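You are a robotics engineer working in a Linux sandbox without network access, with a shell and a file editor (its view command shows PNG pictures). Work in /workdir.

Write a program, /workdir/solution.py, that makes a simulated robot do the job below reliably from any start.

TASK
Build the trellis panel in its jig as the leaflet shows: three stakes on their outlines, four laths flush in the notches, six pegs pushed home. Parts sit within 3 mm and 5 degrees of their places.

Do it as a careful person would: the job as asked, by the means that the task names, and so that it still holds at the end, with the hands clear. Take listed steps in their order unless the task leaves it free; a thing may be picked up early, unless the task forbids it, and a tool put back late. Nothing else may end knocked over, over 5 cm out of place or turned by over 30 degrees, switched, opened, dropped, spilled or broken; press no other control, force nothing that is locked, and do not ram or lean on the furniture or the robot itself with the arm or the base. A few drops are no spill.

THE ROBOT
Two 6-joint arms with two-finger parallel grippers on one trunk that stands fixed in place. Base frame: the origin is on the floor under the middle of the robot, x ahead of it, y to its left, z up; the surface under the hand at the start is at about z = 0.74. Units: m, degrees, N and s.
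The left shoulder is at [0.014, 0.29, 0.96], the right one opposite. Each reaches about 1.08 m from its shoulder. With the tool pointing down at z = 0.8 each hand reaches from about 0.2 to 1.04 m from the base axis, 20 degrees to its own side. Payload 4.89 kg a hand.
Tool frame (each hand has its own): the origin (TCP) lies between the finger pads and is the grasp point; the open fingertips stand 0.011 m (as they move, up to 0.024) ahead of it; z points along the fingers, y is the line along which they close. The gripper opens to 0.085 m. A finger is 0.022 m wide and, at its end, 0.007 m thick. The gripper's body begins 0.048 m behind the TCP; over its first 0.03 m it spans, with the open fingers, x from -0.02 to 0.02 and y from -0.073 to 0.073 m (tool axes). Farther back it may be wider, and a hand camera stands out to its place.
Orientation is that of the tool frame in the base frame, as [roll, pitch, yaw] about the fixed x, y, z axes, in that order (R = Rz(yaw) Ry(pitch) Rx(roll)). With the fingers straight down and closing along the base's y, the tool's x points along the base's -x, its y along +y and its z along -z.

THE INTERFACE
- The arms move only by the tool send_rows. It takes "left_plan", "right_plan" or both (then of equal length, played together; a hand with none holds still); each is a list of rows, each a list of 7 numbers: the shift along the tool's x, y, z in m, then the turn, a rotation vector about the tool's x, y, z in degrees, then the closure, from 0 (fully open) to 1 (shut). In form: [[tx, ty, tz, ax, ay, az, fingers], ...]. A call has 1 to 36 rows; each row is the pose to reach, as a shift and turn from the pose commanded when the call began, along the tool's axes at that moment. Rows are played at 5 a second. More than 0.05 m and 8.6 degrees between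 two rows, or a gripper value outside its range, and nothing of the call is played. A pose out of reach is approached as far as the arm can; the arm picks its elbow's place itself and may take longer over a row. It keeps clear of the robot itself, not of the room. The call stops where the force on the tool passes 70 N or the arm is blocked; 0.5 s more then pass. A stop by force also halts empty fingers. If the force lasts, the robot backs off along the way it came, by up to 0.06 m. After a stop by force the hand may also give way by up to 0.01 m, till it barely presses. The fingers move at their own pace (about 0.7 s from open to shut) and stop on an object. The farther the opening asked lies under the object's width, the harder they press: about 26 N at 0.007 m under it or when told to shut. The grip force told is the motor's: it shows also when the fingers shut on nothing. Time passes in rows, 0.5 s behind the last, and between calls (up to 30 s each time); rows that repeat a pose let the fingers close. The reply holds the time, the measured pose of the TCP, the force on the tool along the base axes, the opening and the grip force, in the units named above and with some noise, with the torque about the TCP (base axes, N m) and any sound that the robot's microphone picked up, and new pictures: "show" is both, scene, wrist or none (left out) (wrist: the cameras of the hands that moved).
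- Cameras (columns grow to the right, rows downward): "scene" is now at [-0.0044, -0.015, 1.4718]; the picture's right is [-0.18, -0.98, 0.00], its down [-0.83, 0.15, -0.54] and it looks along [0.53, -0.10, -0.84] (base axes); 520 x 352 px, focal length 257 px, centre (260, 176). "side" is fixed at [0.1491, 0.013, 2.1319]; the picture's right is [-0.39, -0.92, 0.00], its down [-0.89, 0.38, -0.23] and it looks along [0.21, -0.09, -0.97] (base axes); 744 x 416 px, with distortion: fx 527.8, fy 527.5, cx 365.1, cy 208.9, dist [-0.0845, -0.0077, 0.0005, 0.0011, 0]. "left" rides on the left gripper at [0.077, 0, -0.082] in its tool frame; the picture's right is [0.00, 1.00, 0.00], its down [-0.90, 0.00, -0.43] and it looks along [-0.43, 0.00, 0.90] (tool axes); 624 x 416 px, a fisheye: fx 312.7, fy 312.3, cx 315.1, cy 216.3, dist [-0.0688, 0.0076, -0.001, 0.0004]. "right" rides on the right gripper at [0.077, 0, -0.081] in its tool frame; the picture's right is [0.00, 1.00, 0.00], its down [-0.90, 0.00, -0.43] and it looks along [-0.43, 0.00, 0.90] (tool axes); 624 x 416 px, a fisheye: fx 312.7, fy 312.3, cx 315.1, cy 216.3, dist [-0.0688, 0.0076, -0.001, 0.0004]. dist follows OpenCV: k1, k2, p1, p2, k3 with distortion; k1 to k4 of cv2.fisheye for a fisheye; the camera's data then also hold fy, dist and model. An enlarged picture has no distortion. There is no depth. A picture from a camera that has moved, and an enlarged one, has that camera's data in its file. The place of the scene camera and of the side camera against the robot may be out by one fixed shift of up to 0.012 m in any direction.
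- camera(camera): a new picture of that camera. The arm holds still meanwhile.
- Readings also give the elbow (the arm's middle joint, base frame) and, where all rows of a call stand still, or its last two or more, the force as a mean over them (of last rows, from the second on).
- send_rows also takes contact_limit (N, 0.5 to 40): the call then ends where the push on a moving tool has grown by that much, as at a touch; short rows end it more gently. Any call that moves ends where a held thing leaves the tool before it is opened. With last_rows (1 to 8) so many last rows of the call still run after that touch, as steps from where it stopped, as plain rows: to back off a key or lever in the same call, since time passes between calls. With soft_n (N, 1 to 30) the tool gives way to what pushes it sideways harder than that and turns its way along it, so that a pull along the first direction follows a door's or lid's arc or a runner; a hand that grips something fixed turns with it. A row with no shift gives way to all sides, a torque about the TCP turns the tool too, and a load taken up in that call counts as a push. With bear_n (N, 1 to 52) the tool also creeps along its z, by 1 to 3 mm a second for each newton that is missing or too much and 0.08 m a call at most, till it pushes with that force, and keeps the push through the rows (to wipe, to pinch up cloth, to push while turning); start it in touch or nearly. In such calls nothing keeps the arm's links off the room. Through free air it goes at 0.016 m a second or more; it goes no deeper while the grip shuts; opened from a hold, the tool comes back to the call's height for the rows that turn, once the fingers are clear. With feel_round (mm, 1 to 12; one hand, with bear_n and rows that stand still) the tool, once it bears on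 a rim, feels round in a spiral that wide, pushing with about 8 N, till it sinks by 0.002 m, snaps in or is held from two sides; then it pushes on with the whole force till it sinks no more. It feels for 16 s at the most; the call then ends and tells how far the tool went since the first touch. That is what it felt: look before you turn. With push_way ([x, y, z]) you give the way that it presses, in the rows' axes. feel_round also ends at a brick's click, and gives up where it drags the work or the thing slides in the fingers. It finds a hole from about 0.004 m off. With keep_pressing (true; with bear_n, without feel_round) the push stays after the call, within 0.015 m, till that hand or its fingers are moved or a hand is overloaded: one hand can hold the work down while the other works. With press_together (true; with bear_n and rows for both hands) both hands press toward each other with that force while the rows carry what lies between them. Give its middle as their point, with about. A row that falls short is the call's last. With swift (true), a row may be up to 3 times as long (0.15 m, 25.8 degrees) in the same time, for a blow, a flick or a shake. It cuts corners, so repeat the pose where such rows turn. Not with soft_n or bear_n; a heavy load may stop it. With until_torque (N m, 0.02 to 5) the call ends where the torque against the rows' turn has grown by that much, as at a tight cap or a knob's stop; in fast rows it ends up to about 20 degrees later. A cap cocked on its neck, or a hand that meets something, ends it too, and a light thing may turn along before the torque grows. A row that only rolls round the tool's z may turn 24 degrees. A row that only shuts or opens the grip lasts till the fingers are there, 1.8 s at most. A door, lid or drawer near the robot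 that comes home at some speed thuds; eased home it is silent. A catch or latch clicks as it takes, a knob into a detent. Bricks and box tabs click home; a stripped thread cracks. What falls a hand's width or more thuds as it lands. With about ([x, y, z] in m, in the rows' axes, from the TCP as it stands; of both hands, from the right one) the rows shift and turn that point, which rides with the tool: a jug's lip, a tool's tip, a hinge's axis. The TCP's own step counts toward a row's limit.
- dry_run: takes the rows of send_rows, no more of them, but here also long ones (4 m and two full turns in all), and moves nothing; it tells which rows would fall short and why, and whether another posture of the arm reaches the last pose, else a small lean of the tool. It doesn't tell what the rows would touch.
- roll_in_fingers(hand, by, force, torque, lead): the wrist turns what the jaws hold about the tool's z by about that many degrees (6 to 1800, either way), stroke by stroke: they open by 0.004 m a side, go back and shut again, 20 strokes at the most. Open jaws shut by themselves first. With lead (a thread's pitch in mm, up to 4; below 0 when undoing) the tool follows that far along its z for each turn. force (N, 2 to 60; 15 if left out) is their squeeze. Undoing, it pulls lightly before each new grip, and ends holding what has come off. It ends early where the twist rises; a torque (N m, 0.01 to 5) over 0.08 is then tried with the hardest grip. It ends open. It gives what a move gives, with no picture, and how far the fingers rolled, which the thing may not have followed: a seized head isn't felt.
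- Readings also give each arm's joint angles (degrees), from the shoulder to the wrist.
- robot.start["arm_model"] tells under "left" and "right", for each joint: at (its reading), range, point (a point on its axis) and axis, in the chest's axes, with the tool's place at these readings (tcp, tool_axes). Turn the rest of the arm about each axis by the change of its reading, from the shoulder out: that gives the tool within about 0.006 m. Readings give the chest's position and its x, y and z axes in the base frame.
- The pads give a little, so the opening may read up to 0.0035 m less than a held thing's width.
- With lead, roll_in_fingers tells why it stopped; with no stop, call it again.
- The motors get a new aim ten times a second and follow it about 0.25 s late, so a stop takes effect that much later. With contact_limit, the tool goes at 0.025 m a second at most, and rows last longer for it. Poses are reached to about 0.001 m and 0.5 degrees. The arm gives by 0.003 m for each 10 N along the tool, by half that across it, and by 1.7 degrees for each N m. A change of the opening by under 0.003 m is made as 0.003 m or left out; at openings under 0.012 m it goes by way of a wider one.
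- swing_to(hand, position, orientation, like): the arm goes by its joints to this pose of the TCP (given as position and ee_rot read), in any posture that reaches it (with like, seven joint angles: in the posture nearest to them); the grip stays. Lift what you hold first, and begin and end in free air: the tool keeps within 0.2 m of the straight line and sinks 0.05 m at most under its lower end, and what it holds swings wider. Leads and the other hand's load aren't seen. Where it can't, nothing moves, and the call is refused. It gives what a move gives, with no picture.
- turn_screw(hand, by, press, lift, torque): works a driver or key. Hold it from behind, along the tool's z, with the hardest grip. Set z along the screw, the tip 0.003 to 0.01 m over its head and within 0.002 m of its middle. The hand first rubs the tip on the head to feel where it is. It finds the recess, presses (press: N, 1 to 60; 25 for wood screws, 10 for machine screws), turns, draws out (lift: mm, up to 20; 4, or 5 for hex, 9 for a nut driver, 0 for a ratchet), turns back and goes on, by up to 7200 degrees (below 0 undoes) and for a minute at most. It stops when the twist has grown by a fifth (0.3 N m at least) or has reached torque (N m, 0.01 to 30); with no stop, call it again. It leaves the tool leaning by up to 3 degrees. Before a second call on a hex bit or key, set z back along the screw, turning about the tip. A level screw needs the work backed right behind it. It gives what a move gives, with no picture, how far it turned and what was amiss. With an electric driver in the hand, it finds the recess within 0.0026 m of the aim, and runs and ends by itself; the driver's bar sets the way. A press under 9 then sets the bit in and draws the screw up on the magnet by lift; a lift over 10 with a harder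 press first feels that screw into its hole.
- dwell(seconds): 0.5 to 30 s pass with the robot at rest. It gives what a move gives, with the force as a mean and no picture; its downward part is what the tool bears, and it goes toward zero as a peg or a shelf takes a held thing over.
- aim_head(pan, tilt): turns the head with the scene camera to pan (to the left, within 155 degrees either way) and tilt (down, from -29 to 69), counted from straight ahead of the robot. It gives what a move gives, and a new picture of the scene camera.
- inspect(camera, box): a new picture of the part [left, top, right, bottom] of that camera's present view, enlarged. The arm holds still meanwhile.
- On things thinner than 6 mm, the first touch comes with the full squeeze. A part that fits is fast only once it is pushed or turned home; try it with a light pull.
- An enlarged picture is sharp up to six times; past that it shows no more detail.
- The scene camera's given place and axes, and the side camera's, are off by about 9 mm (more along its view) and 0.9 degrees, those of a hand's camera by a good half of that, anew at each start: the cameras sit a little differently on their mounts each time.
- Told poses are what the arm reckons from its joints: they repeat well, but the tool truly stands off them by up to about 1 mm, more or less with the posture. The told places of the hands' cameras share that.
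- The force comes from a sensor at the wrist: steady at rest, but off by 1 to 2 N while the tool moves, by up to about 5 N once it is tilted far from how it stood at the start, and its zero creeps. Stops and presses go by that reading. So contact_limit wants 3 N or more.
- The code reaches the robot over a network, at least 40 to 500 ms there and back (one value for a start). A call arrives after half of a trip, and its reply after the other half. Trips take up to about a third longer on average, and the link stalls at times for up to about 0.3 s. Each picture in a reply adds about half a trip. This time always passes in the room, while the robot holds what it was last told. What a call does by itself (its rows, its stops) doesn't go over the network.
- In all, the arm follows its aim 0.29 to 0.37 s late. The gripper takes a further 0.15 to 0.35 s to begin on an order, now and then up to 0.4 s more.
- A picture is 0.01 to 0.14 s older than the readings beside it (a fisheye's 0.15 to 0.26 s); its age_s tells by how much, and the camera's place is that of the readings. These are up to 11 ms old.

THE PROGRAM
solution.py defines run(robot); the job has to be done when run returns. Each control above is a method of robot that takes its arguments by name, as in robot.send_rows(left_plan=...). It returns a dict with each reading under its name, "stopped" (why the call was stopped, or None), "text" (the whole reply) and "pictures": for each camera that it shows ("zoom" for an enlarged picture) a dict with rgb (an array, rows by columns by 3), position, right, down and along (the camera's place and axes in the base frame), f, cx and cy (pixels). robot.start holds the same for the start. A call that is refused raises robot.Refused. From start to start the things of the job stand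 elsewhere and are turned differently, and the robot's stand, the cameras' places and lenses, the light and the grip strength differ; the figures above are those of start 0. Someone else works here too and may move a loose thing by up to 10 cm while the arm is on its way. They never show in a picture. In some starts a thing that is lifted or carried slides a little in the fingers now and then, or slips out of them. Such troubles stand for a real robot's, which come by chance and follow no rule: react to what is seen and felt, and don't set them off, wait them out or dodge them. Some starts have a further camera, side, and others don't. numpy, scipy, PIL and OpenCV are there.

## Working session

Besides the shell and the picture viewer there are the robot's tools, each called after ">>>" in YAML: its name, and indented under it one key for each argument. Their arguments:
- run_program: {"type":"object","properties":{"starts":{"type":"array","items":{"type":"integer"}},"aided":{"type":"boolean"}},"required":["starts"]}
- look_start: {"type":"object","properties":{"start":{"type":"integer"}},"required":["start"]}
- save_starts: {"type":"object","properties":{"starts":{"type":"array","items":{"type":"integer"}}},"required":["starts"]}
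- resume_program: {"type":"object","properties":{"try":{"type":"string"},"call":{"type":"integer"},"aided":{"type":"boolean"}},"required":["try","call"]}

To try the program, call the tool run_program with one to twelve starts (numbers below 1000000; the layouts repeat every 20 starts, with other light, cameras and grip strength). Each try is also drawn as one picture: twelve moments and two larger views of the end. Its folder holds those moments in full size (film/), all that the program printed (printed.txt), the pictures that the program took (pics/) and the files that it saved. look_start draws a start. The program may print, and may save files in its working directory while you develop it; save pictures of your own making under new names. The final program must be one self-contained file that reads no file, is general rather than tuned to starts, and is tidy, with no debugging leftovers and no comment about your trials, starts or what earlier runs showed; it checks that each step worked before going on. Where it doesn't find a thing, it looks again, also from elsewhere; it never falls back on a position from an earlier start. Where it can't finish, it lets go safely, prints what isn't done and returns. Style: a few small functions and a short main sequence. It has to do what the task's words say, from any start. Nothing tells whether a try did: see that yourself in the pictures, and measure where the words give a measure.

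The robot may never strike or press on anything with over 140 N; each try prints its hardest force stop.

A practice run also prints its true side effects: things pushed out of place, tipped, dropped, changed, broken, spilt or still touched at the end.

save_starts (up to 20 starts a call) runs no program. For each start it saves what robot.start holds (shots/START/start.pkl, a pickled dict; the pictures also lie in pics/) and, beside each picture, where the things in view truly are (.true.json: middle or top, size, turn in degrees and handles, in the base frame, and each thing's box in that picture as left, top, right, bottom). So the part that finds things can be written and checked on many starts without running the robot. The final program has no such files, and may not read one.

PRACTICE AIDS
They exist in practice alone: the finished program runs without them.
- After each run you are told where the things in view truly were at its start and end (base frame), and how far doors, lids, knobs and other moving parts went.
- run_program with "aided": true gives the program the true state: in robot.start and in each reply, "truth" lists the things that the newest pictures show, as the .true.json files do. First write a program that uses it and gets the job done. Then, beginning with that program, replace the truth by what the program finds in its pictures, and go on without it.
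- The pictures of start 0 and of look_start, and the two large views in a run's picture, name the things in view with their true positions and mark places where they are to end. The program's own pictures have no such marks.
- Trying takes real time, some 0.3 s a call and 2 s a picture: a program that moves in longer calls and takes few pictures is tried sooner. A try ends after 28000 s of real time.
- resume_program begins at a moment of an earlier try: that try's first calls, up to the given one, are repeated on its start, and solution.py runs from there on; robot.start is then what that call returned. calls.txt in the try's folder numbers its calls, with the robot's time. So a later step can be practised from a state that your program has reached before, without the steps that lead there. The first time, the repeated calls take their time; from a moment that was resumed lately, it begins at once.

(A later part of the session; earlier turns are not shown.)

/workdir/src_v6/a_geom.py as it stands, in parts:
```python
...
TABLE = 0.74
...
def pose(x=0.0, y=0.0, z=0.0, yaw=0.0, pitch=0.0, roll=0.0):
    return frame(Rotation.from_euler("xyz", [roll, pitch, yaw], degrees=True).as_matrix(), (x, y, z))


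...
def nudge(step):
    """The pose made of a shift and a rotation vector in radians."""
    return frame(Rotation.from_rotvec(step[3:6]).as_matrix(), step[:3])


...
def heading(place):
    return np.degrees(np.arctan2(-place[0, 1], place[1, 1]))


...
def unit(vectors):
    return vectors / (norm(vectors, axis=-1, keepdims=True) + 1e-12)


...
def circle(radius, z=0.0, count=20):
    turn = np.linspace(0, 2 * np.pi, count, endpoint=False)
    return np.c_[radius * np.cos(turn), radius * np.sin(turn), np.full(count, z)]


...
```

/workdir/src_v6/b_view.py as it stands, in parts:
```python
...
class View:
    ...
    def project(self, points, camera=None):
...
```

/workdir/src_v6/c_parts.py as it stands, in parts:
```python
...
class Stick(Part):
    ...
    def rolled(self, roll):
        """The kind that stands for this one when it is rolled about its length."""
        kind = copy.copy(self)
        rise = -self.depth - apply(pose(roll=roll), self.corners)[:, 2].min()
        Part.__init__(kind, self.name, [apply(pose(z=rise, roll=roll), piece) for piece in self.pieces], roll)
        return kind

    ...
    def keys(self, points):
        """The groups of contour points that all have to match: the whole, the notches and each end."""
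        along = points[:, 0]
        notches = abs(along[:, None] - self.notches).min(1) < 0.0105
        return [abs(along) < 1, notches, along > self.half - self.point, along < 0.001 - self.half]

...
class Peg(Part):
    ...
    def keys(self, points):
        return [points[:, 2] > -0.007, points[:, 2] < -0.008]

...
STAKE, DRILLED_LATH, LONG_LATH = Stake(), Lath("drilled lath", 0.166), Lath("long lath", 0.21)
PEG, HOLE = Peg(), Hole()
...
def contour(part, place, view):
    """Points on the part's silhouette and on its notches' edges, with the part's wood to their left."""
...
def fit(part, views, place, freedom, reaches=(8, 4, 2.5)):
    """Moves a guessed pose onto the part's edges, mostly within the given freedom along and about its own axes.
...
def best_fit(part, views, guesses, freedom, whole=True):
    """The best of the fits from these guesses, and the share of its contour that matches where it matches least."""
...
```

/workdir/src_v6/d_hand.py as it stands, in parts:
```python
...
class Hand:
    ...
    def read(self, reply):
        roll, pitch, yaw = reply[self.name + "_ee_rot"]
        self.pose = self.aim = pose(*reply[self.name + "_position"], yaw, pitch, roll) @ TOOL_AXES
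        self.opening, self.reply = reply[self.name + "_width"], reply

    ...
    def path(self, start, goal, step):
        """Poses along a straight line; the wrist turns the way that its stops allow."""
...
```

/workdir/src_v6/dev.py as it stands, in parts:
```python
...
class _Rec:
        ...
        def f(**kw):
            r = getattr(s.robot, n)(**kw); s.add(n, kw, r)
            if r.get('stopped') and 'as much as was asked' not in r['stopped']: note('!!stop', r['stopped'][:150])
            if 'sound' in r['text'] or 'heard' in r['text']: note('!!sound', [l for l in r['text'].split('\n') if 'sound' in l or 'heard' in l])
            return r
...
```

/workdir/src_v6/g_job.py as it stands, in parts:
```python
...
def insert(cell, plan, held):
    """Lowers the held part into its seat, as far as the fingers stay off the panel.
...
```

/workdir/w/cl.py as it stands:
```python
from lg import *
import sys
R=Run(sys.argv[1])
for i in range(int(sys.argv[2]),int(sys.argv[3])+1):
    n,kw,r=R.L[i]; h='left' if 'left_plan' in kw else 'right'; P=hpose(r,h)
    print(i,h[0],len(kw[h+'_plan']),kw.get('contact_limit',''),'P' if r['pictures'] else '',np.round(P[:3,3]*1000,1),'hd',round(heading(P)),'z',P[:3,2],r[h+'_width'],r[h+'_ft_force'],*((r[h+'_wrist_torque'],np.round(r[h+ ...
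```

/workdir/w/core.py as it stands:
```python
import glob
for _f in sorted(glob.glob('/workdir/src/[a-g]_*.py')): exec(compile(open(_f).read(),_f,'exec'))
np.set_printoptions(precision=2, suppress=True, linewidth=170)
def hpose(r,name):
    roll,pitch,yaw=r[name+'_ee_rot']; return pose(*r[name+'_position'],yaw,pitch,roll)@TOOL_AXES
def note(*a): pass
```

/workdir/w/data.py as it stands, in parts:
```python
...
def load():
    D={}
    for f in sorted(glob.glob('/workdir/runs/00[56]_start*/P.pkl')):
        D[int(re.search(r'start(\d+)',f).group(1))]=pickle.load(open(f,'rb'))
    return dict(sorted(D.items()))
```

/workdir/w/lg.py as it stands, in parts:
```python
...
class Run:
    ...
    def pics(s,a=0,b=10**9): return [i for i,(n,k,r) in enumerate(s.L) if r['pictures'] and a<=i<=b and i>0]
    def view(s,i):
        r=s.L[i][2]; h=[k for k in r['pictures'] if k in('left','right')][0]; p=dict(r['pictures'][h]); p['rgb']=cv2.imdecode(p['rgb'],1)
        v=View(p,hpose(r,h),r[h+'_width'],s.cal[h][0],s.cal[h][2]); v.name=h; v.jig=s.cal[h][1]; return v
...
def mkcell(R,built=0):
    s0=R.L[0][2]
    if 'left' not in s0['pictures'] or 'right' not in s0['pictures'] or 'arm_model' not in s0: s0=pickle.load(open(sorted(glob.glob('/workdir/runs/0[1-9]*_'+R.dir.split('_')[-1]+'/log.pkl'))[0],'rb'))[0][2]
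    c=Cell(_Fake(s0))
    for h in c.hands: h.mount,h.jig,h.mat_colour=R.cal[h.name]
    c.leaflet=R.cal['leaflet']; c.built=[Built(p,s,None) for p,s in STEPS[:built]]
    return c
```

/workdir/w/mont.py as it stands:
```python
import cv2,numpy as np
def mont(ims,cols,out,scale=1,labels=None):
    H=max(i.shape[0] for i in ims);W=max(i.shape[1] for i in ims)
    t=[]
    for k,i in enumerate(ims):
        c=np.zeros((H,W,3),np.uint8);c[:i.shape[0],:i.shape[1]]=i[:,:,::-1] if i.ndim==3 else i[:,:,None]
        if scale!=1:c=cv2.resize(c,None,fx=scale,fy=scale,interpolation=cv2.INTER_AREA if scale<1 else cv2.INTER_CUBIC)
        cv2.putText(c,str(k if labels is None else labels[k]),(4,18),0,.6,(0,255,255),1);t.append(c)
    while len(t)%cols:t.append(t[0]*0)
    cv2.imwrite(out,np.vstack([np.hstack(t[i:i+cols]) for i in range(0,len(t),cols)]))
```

View /workdir/w/a.png

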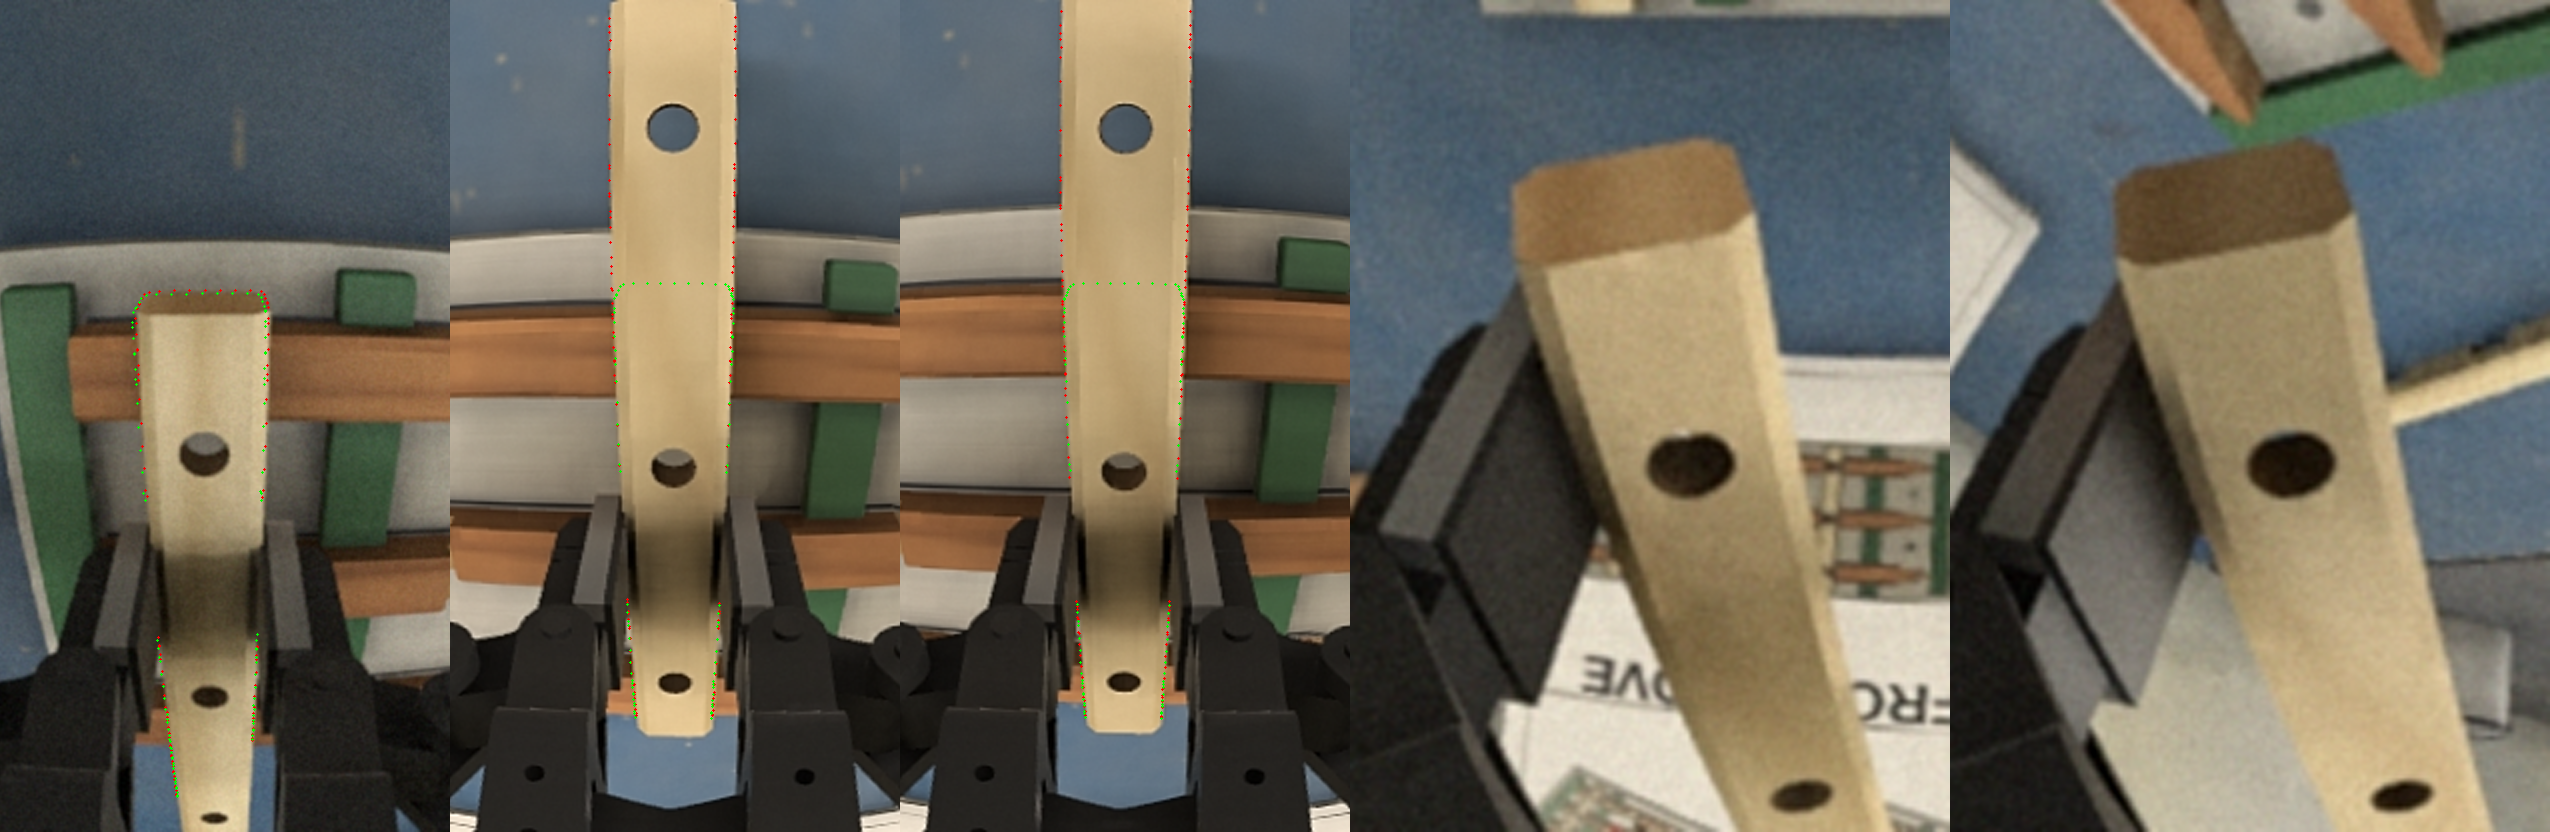

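```bash
cd /workdir/w; grep -n "stake\|plans" ../runs/040_start100/notes.txt | head -12 | cut -c1-160; cat > /tmp/t.py <<'E'
import sys; sys.path.insert(0,'/workdir/w')
from lg import *
R=Run('041_start120'); c=mkcell(R,2)
ids=R.pics(153,165)[-3:]; print(ids)
views=[R.view(i) for i in ids]
for v in views: print(v.hand_pose[:3,3],heading(v.hand_pose),v.hand_pose[:3,2])
rough=pose(0.31758,-0.29635,0.748,87.5)
ims=[]
best=None
for kind,guesses,freedom in STAKE.guesses(views,rough):
    place,match=best_fit(kind,views,guesses,freedom)
    pl,pts,hits=fit(kind,views,place,freedom,(3,2))
    print(kind.roll,freedom[3],place[:3,3]*1000,round(heading(place),1),place[2,:3],round(match,3),[round(float(hits[g].mean()),2) for g in kind.keys(pts)],[int(g.sum()) for g in kind.keys(pts)])
    if best is None: best=place
for v in views:
    im=cv2.resize(v.picture['rgb'],None,fx=1.5,fy=1.5,interpolation=cv2.INTER_CUBIC)
    for q in v.project(contour(STAKE,best,v)[0]): cv2.circle(im,tuple(np.int32(q*1.5)),1,(0,255,0),-1)
    ims.append(im)
ims.append(ims[0]*0)
cv2.imwrite('a.png',np.vstack([np.hstack(ims[:2]),np.hstack(ims[2:])])[...,::-1])
E
python /tmp/t.py
```

```text
3:60 examined stake [ 420.51 -130.26  748.  ] [ 420.78 -129.02  747.94] 90.116 [-0. -0.  1.] 0 0.78
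4:60 plans direct:0.7,right,-90,1.00,0.032
11:111 examined stake [ 377.9  -176.65  748.  ] [ 378.02 -176.61  747.96] 91.772 [ 0. -0.  1.] 0 0.808
12:111 plans direct:0.7,right,-88,1.00,0.032
19:164 examined stake [ 319.19 -297.38  748.  ] [ 318.92 -295.81  748.06] 87.424 [ 0.   -0.16  0.99] 0 0.877
20:164 plans direct:2.9,right,-93,0.99,0.032
28:216 plans direct:0.3,right,-65,1.00,0.032
37:275 plans direct:0.1,left,-30,1.00,0.032
46:329 plans direct:0.4,left,0,1.00,0.032
52:354 plans direct:4.9,right,-179,1.00,0.032
60:409 plans direct:0.1,left,17,1.00,0.032
68:460 plans direct:0.0,right,-0,1.00,0.026
[161, 163, 165]
[ 0.31 -0.33  0.93] 66.83567383154507 [-0.14 -0.33  0.93]
[ 0.34 -0.3   0.93] -0.0013962832502778908 [-0.    0.01  1.  ]
[ 0.3  -0.25  0.93] -70.16253930795891 [-0.13  0.35  0.93]
0 0.1 [ 317.33 -295.77  747.91] 87.2 [ 0. -0.  1.] 0.71 [0.71, 0.8, 1.0, 1.0] [876, 164, 56, 30]
90 0.1 [ 316.87 -298.44  748.03] -92.8 [ 0. -0.  1.] 0.143 [0.66, 0.34, 0.65, 0.13] [847, 140, 62, 30]
-90 0.1 [ 316.71 -300.82  748.01] 87.2 [-0.  0.  1.] 0.286 [0.66, 0.32, 0.39, 0.28] [856, 145, 62, 32]
180 0.1 [ 316.61 -295.05  747.89] 87.2 [-0. -0.  1.] 0.619 [0.7, 0.58, 1.0, 0.96] [813, 76, 56, 50]
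0 3 [ 317.58 -295.91  747.32] 87.2 [-0.   -0.17  0.99] 0.823 [0.94, 0.85, 1.0, 1.0] [908, 186, 50, 30]
90 3 [ 318.1  -295.78  743.25] 87.2 [-0.    0.1   0.99] 0.323 [0.8, 0.56, 0.39, 0.42] [856, 136, 62, 48]
-90 3 [ 317.72 -295.91  745.16] -93.4 [ 0.03 -0.09  1.  ] 0.022 [0.77, 0.51, 0.74, 0.04] [861, 142, 62, 46]
180 3 [ 318.   -295.69  745.1 ] 87.2 [-0.01 -0.17  0.99] 0.72 [0.93, 0.83, 0.72, 0.92] [932, 111, 50, 48]
30 3 [ 319.91 -307.45  729.88] -93.6 [ 0.04 -0.12  0.99] 0.179 [0.79, 0.43, 0.21, 0.3] [816, 102, 56, 30]
-30 3 [ 318.16 -296.43  739.42] 86.9 [-0.01  0.21  0.98] 0.449 [0.87, 0.57, 0.6, 0.96] [849, 129, 50, 26]
60 3 [ 317.94 -288.33  746.19] 86.6 [-0.04  0.03  1.  ] 0.177 [0.72, 0.36, 0.16, 0.53] [842, 139, 62, 30]
-60 3 [ 320.61 -299.75  727.63] 86.6 [-0.06 -0.1   0.99] 0.373 [0.79, 0.31, 0.56, 0.46] [839, 130, 62, 28]
120 3 [ 317.65 -296.37  744.65] -93.3 [0.04 0.   1.  ] 0.384 [0.79, 0.4, 0.79, 0.35] [868, 143, 62, 48]
-120 3 [ 317.61 -296.06  744.88] 87.3 [0.   0.01 1.  ] 0.177 [0.78, 0.43, 0.21, 0.59] [860, 138, 62, 46]
150 3 [ 318.27 -295.33  741.29] 86.8 [-0.01  0.23  0.97] 0.5 [0.91, 0.66, 0.66, 0.86] [918, 105, 50, 43]
-150 3 [ 320.89 -292.33  731.36] -93.8 [ 0.05 -0.15  0.99] 0.196 [0.8, 0.82, 0.21, 0.34] [830, 89, 56, 50]
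```

View /workdir/w/a.png

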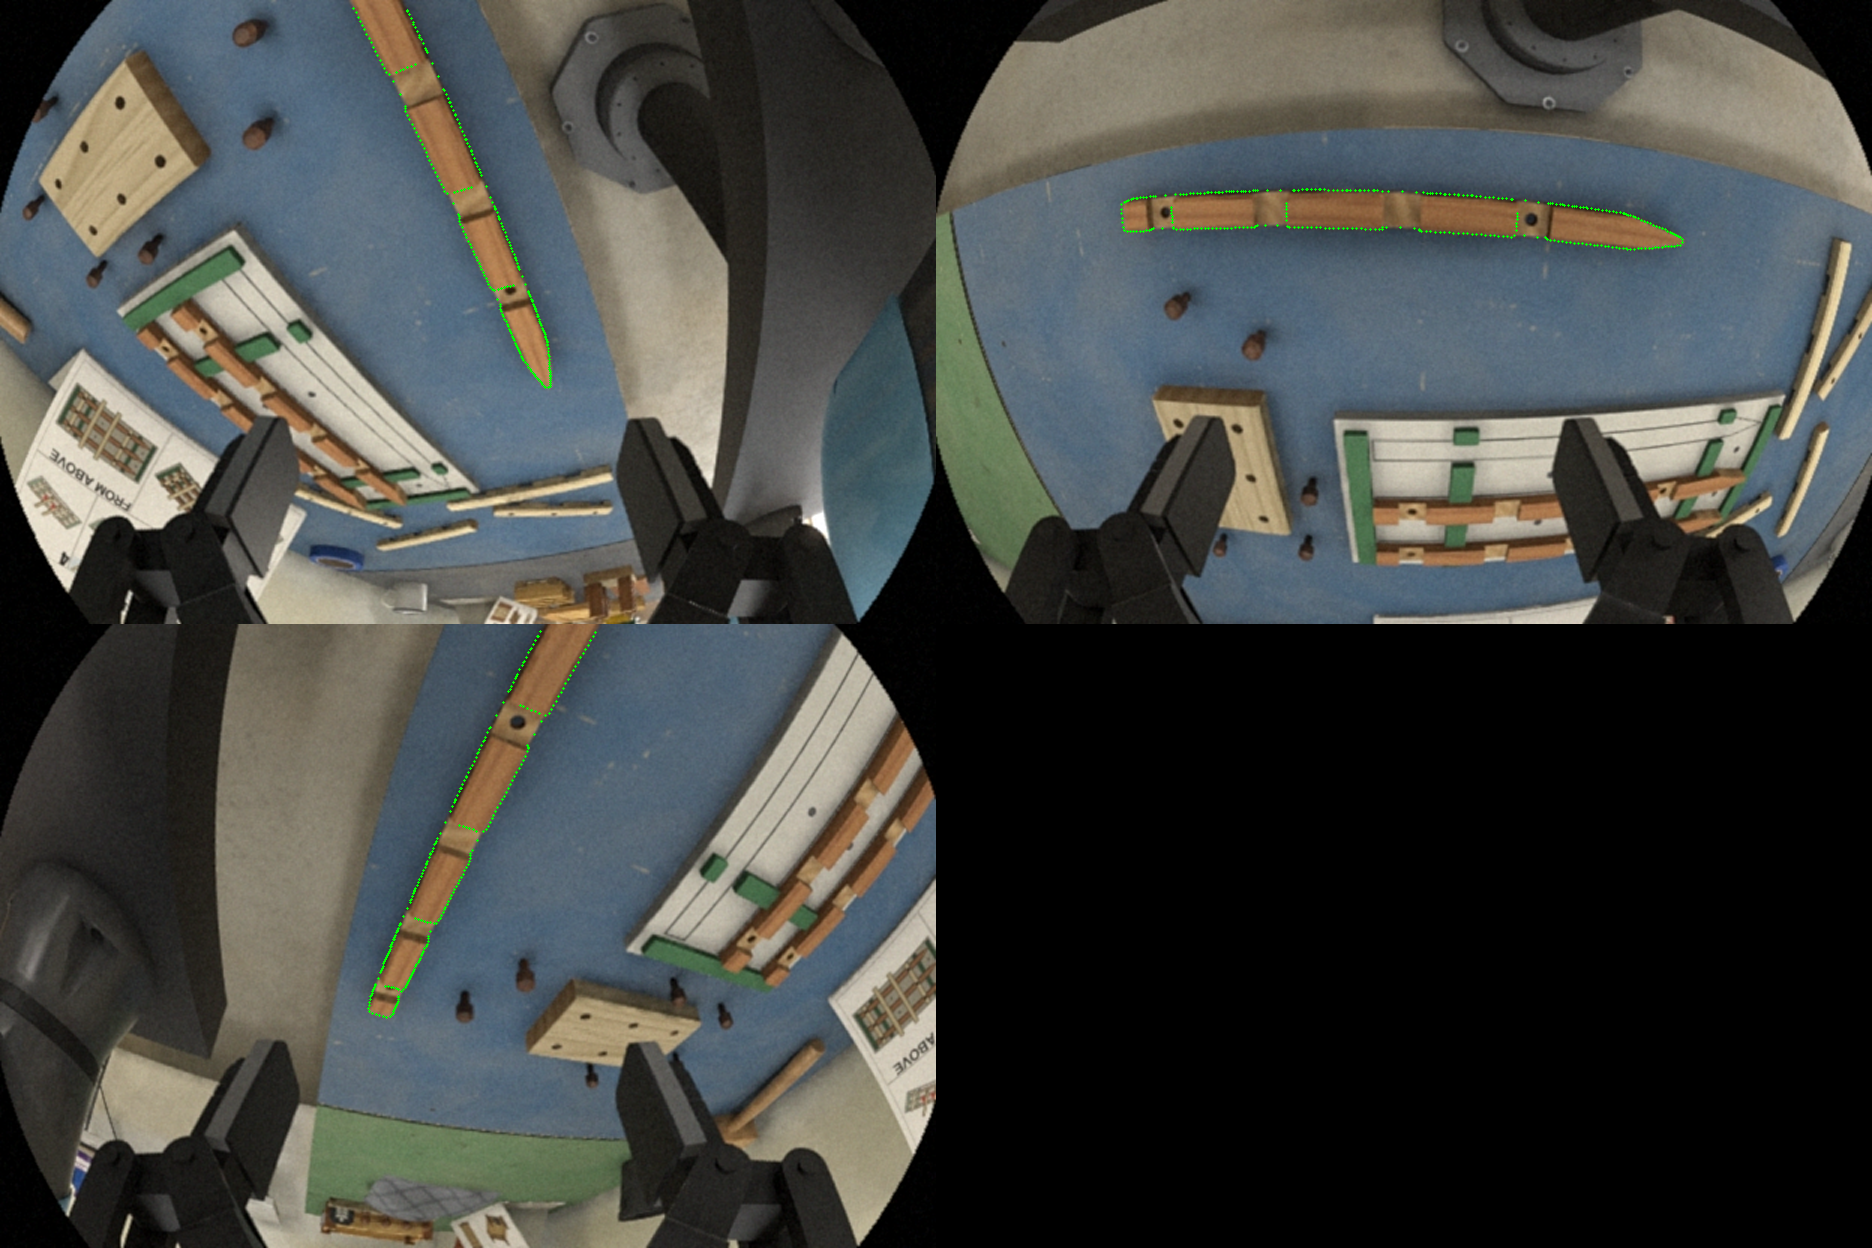

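```bash
cd /workdir/w; cat > /tmp/t.py <<'E'
import sys; sys.path.insert(0,'/workdir/w')
from lg import *
import re
P={'stake':STAKE,'drilled lath':DRILLED_LATH,'long lath':LONG_LATH}
for d in sorted(glob.glob('/workdir/runs/03[0-9]_*')+glob.glob('/workdir/runs/04*')):
    try: N=open(d+'/notes.txt').read().split('\n')
    except: continue
    for l in N:
        m=re.match(r'(\d+) examined (stake|drilled lath|long lath) \[(.*?)\] \[(.*?)\] (\S+) \[(.*?)\] (\S+) (\S+)$',l)
        if not m: continue
        pos=np.array(m[4].split(),float)/1000; row=np.array(m[6].split(),float); roll=int(m[7]); match=float(m[8])
        if match<0.45 or (abs(row[:2]).max()<0.015 and roll%90==0 and abs(pos[2]-0.748)<0.0005): continue
        kind=P[m[2]].rolled(roll); z=kind.corners@unit(row)+pos[2]
        if z.min()<TABLE+0.004: print(d[14:],m[1],m[2],np.round(pos*1000),row,roll,match,'sunk',round((TABLE-z.min())*1000,1))
E
python /tmp/t.py
```

```text
031_start40 136 stake [ 318. -296.  748.] [ 0.   -0.13  0.99] 0 0.896 sunk 1.2
031_start40 450 long lath [409.  95. 748.] [-0.  0.  1.] 0 0.928 sunk -0.5
031_start42 410 stake [507.   5. 768.] [ 0.11 -0.01  0.99] 0 0.836 sunk -0.1
031_start56 170 stake [ 610. -155.  774.] [-0.14  0.01  0.99] 0 0.814 sunk -0.6
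035_start38 166 stake [ 562. -132.  747.] [-0.   -0.13  0.99] 0 0.854 sunk 2.5
035_start60 326 stake [ 318. -296.  749.] [ 0.   -0.15  0.99] 0 0.816 sunk 0.5
035_start69 82 stake [463. -30. 747.] [ 0.   -0.07  1.  ] 0 0.86 sunk 1.4
035_start69 165 stake [410. -59. 747.] [-0.   -0.14  0.99] 0 0.859 sunk 2.5
035_start76 59 stake [575. -24. 748.] [-0.   -0.08  1.  ] 0 0.859 sunk 1.1
039_start81 60 stake [570.  -2. 747.] [ 0.   -0.21  0.98] 0 0.823 sunk 3.1
039_start81 120 stake [570.  -2. 747.] [-0.   -0.18  0.98] 0 0.854 sunk 3.0
039_start81 180 stake [570.  -1. 747.] [ 0.   -0.09  1.  ] 0 0.851 sunk 1.9
039_start88 65 stake [510. -76. 747.] [-0.   -0.16  0.99] 0 0.871 sunk 2.6
039_start91 217 drilled lath [478. 332. 749.] [-0.  0.  1.] 0 0.947 sunk -0.6
039_start91 319 long lath [497. 267. 749.] [-0.  0.  1.] 0 0.913 sunk -0.6
039_start91 370 long lath [509. 396. 749.] [ 0. -0.  1.] 0 0.909 sunk -0.5
039_start93 88 stake [560.  61. 748.] [-0.   -0.14  0.99] 0 0.842 sunk 1.5
040_start100 164 stake [ 319. -296.  748.] [ 0.   -0.16  0.99] 0 0.877 sunk 1.3
040_start109 136 stake [410. -59. 747.] [-0.   -0.18  0.98] 0 0.869 sunk 2.7
040_start114 60 stake [518.  44. 746.] [ 0.   -0.09  1.  ] 0 0.863 sunk 2.4
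041_start120 165 stake [ 318. -296.  747.] [-0.   -0.17  0.99] 0 0.828 sunk 2.1
041_start120 191 stake [ 316. -295.  747.] [-0.   -0.19  0.98] 0 0.81 sunk 2.7
041_start120 272 stake [ 329. -296.  745.] [-0.    0.21  0.98] 60 0.838 sunk 2.2
041_start120 310 stake [ 306. -295.  747.] [ 0.01 -0.13  0.99] 90 0.801 sunk 4.1
041_start123 143 stake [468. 120. 746.] [-0.   -0.14  0.99] 0 0.847 sunk 3.1
041_start132 395 long lath [610. 391. 748.] [-0. -0.  1.] 0 0.896 sunk -0.5
```

```bash
cd /workdir/w; cat > /tmp/t2.py <<'E'
import sys; sys.path.insert(0,'/workdir/w')
from lg import *
import re,gc,pickle
P={'stake':STAKE,'drilled lath':DRILLED_LATH,'long lath':LONG_LATH,'peg':PEG}
out=[]
for d in sorted(glob.glob('/workdir/runs/040_*')+glob.glob('/workdir/runs/041_*')+glob.glob('/workdir/runs/039_*')):
    N=open(d+'/notes.txt').read().split('\n')
    try: R=Run(d.split('/')[-1])
    except Exception: continue
    finds=[]; grip=None
    for l in N:
        m=re.match(r'(\d+) examined (stake|drilled lath|long lath|peg) \[(.*?)\] \[(.*?)\] (\S+) \[(.*?)\] (\S+) (\S+)$',l)
        if m:
            row=np.array(m[6].split(),float)
            finds.append((P[m[2]],pose(*np.array(m[4].split(),float)/1000,float(m[5]),-np.degrees(np.arcsin(np.clip(row[0],-1,1))),np.degrees(np.arcsin(np.clip(row[1],-1,1))))))
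        m=re.match(r'(\d+) grip',l)
        if m: grip=int(m[1]); first=True
        m=re.match(r'(\d+) in hand \[(.*?)\] \[(.*?)\] (\S+)',l)
        if m and first and finds[-1][0] is not PEG:
            first=False
            v=R.view(int(m[1])); hp=hpose(R.L[grip][2],v.name)
            part=finds[-1][0]
            place=min((f[1] for f in finds[-3:] if f[0] is part),key=lambda p:norm((p-hp)[:2,3]))
            held=inv(hp)@place
            held=held@nudge(np.r_[np.array(m[2].split(),float)/1000,np.radians(np.array(m[3].split(),float))])
            play=part.play_in_hand
            pl,_=best_fit(part,[v],[v.hand_pose@held],play,whole=False)
            pl,pts,hits=fit(part,[v],pl,play,(3,2))
            sh=[round(float(hits[g].mean()),2) if g.any() else None for g in part.keys(pts)]
            out.append((d[14:],int(m[1]),part.name,v.hand_pose@held,sh,[int(g.sum()) for g in part.keys(pts)],held[0,3]))
    del R; gc.collect()
pickle.dump(out,open('inhand.pkl','wb'))
print(len(out))
for name in list(P)[:3]:
    rows=[o for o in out if o[2]==name]
    mins=np.array([min(s for s in o[4] if s is not None) for o in rows])
    print(name,len(rows),'min share pct',np.percentile(mins,[0,2,5,10,25,50]))
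    for o,mn in zip(rows,mins):
        if mn<0.65 or (name!='stake' and o[4][2] is None and o[4][3] is None): print('   ',o[0],o[1],o[4],o[5],round(o[6]*1000))
E
time python /tmp/t2.py
```

```text
229
stake 99 min share pct [0.1  0.56 0.76 0.95 0.97 0.99]
    040_start100 179 [0.1, 0.33, None, None] [107, 18, 0, 0] -46
    040_start109 213 [0.87, 0.55, None, None] [140, 29, 0, 0] 37
    040_start115 206 [0.84, 0.56, None, None] [101, 32, 0, 0] 32
    041_start123 239 [0.85, 0.56, None, None] [104, 32, 0, 0] 33
drilled lath 66 min share pct [0.29 0.66 0.73 0.75 0.82 0.88]
    040_start111 231 [0.85, 0.9, 0.64, None] [124, 30, 22, 0] 30
    041_start120 460 [0.81, 0.83, 0.29, None] [107, 24, 21, 0] 24
long lath 64 min share pct [0.7  0.71 0.73 0.75 0.83 0.88]
real	0m27.836s
user	0m26.344s
sys	0m1.149s
```

```bash
cd /workdir/w; for r in 040_start109:213 040_start115:206 041_start123:239 040_start100:179; do echo $r; grep -A4 "^${r#*:} in hand" ../runs/${r%:*}/notes.txt | cut -c1-120;  grep -B4 "^${r#*:} in hand" ../runs/${r%:*}/notes.txt | cut -c1-140; done; cat > /tmp/t.py <<'E'
import sys; sys.path.insert(0,'/workdir/w')
from lg import *
out=pickle.load(open('inhand.pkl','rb'))
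ims=[]
for o in out:
    if (o[0],o[1]) in (('040_start109',213),('040_start115',206),('041_start123',239),('040_start100',179),('041_start120',355)):
        R=Run(o[0]); v=R.view(o[1]); part=STAKE
        pl,m=best_fit(part,[v],[o[3]],part.play_in_hand)
        im=cv2.resize(v.picture['rgb'],None,fx=2,fy=2,interpolation=cv2.INTER_CUBIC)
        for q in v.project(contour(part,pl,v)[0]): cv2.circle(im,tuple(np.int32(q*2)),1,(0,255,0),-1)
        cv2.putText(im,f'{o[0][-3:]}:{o[1]} {m:.2f}',(460,820),0,0.8,(255,255,0),2)
        ims.append(im[:,450:820])
cv2.imwrite('a.png',np.hstack(ims)[...,::-1])
E
python /tmp/t.py
```

```text
040_start109:213
213 in hand [-0.03  0.27 -0.03] [-0.   -0.11 -0.41] 0.992
218 lowered [-0.11  0.07 -0.29]
229 pressed 8 0.172 1.5
238 pressed 8 0.171 1.9
250 examined drilled lath [ 849.54 -304.32  748.  ] [ 848.69 -311.9   765.61] 130.246 [0.3  0.   0.95] 90 0.114
198 examined stake [410.62 -61.49 748.  ] [409.04 -59.26 747.89] 91.968 [ 0. -0.  1.] 0 0.766
198 plans direct:0.7,right,-88,1.00,0.032
202 hover 0.995
208 grip 0.285 0.02 31.2
213 in hand [-0.03  0.27 -0.03] [-0.   -0.11 -0.41] 0.992
040_start115:206
206 in hand [-0.26  0.42  0.53] [ 0.   -0.15 -0.43] 0.991
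211 lowered [-0.27  0.13 -0.22]
222 pressed 8 -0.472 0.3
231 pressed 8 -0.772 0.5
244 examined drilled lath [663.81 214.53 748.  ] [664.63 213.81 748.24] -66.286 [0. 0. 1.] 0 0.956
191 examined stake [ 358.93 -120.51  748.  ] [ 360.8  -117.06  747.91] 85.15 [-0. -0.  1.] 0 0.787
191 plans direct:4.7,right,-95,1.00,0.032
195 hover 0.991
201 grip -0.19 0.02 22.6
206 in hand [-0.26  0.42  0.53] [ 0.   -0.15 -0.43] 0.991
041_start123:239
239 in hand [-0.09 -0.18  0.  ] [ 0.   -0.12  0.04] 0.991
244 lowered [-0.09  0.09 -0.16]
255 pressed 8 0.523 0.0
264 pressed 8 0.621 0.2
275 examined drilled lath [617.47 362.11 748.  ] [617.81 361.49 747.69] -170.188 [0. 0. 1.] 0 0.907
224 examined stake [468.92 111.97 748.  ] [467.05 115.09 747.79] 89.649 [ 0. -0.  1.] 0 0.737
224 plans direct:4.7,left,-90,1.00,0.032
228 hover 1.0
234 grip 0.031 0.02 28.7
239 in hand [-0.09 -0.18  0.  ] [ 0.   -0.12  0.04] 0.991
040_start100:179
179 in hand [-1.    0.26  0.19] [ 0.   -0.71  0.13] 0.973
184 lowered [ 0.22  0.61 -0.44]
195 pressed 8 -0.11 1.4
204 pressed 8 -0.012 0.9
216 examined drilled lath [655.83  72.2  748.  ] [655.99  68.54 748.39] -64.623 [0. 0. 1.] 0 0.955
164 examined stake [ 319.19 -297.38  748.  ] [ 318.92 -295.81  748.06] 87.424 [ 0.   -0.16  0.99] 0 0.877
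164 plans direct:2.9,right,-93,0.99,0.032
168 hover 0.945
174 grip -0.185 0.02 33.1
179 in hand [-1.    0.26  0.19] [ 0.   -0.71  0.13] 0.973
```

View /workdir/w/a.png

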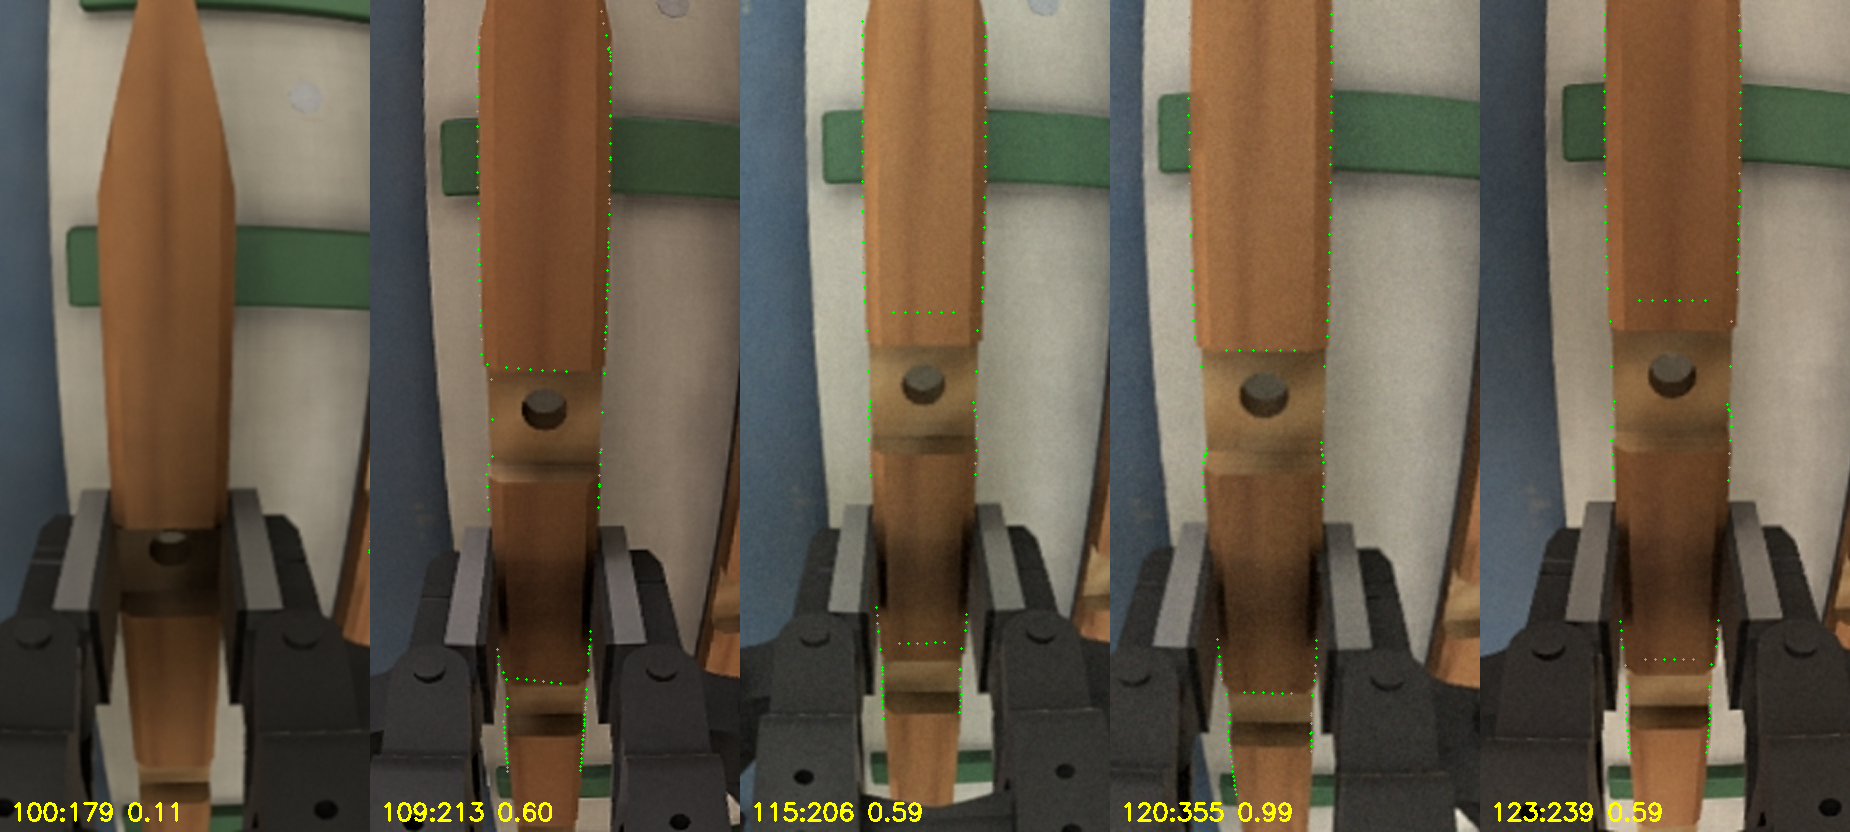

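```bash
cd /workdir; sed -n '/^1[5-9][0-9] /p;/^2[0-9][0-9] /p' runs/041_start125/notes.txt | cut -c1-150; cd w; python cl.py 041_start125 178 190 | cut -c1-140;  python cl.py 041_start120 170 180 | cut -c1-140; grep -c drag ../runs/0{39,40,41}_*/notes.txt | grep -v ':0'; sed -n '/^2[0-9][0-9] /p' ../runs/041_start131/notes.txt | cut -c1-150
```

```text
156 pressed 8 -0.05 1.4
165 pressed 8 0.148 2.3
176 examined stake [ 600.39 -136.33  748.  ] [ 599.86 -133.88  747.76] 89.94 [-0. -0.  1.] 0 0.684
179 plans
186 drag [-21.65 -12.5    0.  ] -0.0
198 examined stake [ 598.73 -137.9   748.  ] [ 599.6  -133.86  747.75] 89.951 [ 0. -0.  1.] 0 0.665
202 plans
207 drag [-21.65 -12.5    0.  ] -0.0
219 examined stake [ 601.03 -135.47  748.  ] [ 599.78 -134.15  747.83] 89.93 [-0. -0.  1.] 0 0.684
223 plans
230 drag [-21.65 -12.5    0.  ] -0.0
242 examined stake [ 600.48 -136.02  748.  ] [ 599.99 -134.05  747.83] 89.958 [ 0. -0.  1.] 0 0.716
246 plans
253 drag [-21.65 -12.5    0.  ] -0.0
266 examined stake [ 581.27 -149.61  748.  ] [ 579.11 -146.21  747.9 ] 89.331 [ 0. -0.  1.] 0 0.826
266 plans direct:0.7,right,89,1.00,0.032
271 hover 0.982
277 grip 0.365 0.02 43.9
282 in hand [ 0.07  0.27 -0.45] [ 0.    0.1  -0.16] 0.991
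287 lowered [ 0.12  0.21 -0.17]
298 pressed 8 0.55 -0.4
178 l 16   [ 541.2    1.  1003.7] hd 0 z [ 0.18 -0.    0.98] 0.0853 [-0.2, 0.7, 0.1] 
179 l 2  P [ 540.     0.1 1003.3] hd 0 z [ 0.18 -0.    0.98] 0.0853 [-0.2, 0.9, -0.2] 
180 l 7   [ 584.5 -171.3  825.6] hd 0 z [-0.34 -0.    0.94] 0.0853 [-0.3, 1.7, 0.5] 
181 l 2   [ 584.2 -171.8  805.1] hd 0 z [-0.34 -0.    0.94] 0.0853 [-0.3, 1.0, 0.3] 
182 l 3   [ 584.3 -171.7  805.2] hd 0 z [-0.34  0.    0.94] 0.0 [-0.1, 0.9, 0.4] 
183 l 3   [ 584.  -171.7  789.8] hd 0 z [-0.34  0.    0.94] 0.0 [-0.1, 0.6, 0.6] 
184 l 3   [ 584.  -171.7  789.8] hd 0 z [-0.34  0.    0.94] 0.0 [-0.1, 0.7, 0.1] 
185 l 3   [ 584.8 -170.7  789.8] hd 0 z [-0.34  0.    0.94] 0.0 [-0.1, 1.0, 0.2] 
186 l 3   [ 584.  -171.4  790.6] hd 0 z [-0.34  0.    0.94] 0.0 [0.1, 0.7, 0.4] 
187 l 14 4  [ 584.1 -171.2  780. ] hd 0 z [-0.34  0.    0.94] 0.0 [-0.1, 0.6, 0.6] row 11 
188 l 3   [ 584.1 -171.2  804.6] hd 0 z [-0.34  0.    0.94] 0.0 [0.2, 1.1, 0.3] 
189 l 2   [ 584.7 -171.9  837.7] hd 0 z [-0.34  0.    0.94] 0.0 [-0.2, 0.7, 0.1] 
190 l 22   [ 419.   618.8 1084. ] hd 0 z [-0. -0.  1.] 0.0 [-0.2, -0.1, 0.1] 
170 r 10   [ 332.5 -337.1  825.2] hd 0 z [ 0.35 -0.    0.94] 0.0852 [1.5, 2.3, -0.6] 
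171 r 1   [ 331.3 -337.1  806.4] hd 0 z [ 0.34 -0.    0.94] 0.0852 [1.0, 2.0, -0.8] 
172 r 3   [ 331.2 -337.1  806.4] hd 0 z [ 0.34 -0.    0.94] 0.0 [0.8, 1.9, -0.8] 
173 r 3   [ 331.  -337.2  790.4] hd 0 z [0.35 0.   0.94] 0.0 [1.0, 2.1, -1.0] 
174 r 3   [ 331.1 -337.3  791.5] hd 0 z [ 0.34 -0.    0.94] 0.0 [0.6, 2.2, -0.9] 
175 r 3   [ 332.2 -337.5  790.4] hd 0 z [ 0.34 -0.    0.94] 0.0 [0.8, 1.9, -0.7] 
176 r 3   [ 331.  -338.   790.3] hd 0 z [0.34 0.01 0.94] 0.0 [1.5, 1.8, -0.8] 
177 r 13 4  [ 330.9 -337.4  779.4] hd 0 z [ 0.34 -0.    0.94] 0.0 [1.2, 1.9, -0.6] row 10 
178 r 9   [ 352.5 -337.3  771.1] hd 0 z [ 0.34 -0.    0.94] 0.0 [0.5, 2.5, -0.8] 
179 r 3   [ 352.3 -337.3  796. ] hd 0 z [ 0.34 -0.    0.94] 0.0 [1.6, 2.6, -1.2] 
180 r 3   [ 352.4 -337.3  837. ] hd 0 z [ 0.34 -0.    0.94] 0.0 [1.4, 1.9, -1.0] 
../runs/039_start85/notes.txt:1
../runs/040_start109/notes.txt:1
../runs/041_start120/notes.txt:3
../runs/041_start125/notes.txt:4
208 pressed 8 0.346 0.8
219 examined drilled lath [477.6  330.91 748.  ] [479.02 332.24 748.09] 2.323 [0. 0. 1.] 0 0.933
219 plans direct:0.1,left,2,1.00,0.032
223 hover 0.989
229 FAILED the left hand meets something above the drilled lath
239 examined drilled lath [403.48 357.58 748.  ] [403.99 360.46 748.06] 2.267 [0. 0. 1.] 0 0.931
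239 plans direct:0.1,left,2,1.00,0.032
243 hover 0.989
249 grip 0.158 0.02 41.8
254 in hand [-0.36 -0.68  0.27] [0.   0.07 0.07] 0.826
259 lowered [ 0.26 -0.35  0.42]
270 pressed 8 0.346 0.9
279 pressed 8 0.247 0.8
290 examined drilled lath [443.2  489.45 748.  ] [445.49 489.42 747.99] -8.911 [-0.  0.  1.] 0 0.93
290 plans direct:0.0,left,-9,1.00,0.032
294 hover 1.0
```

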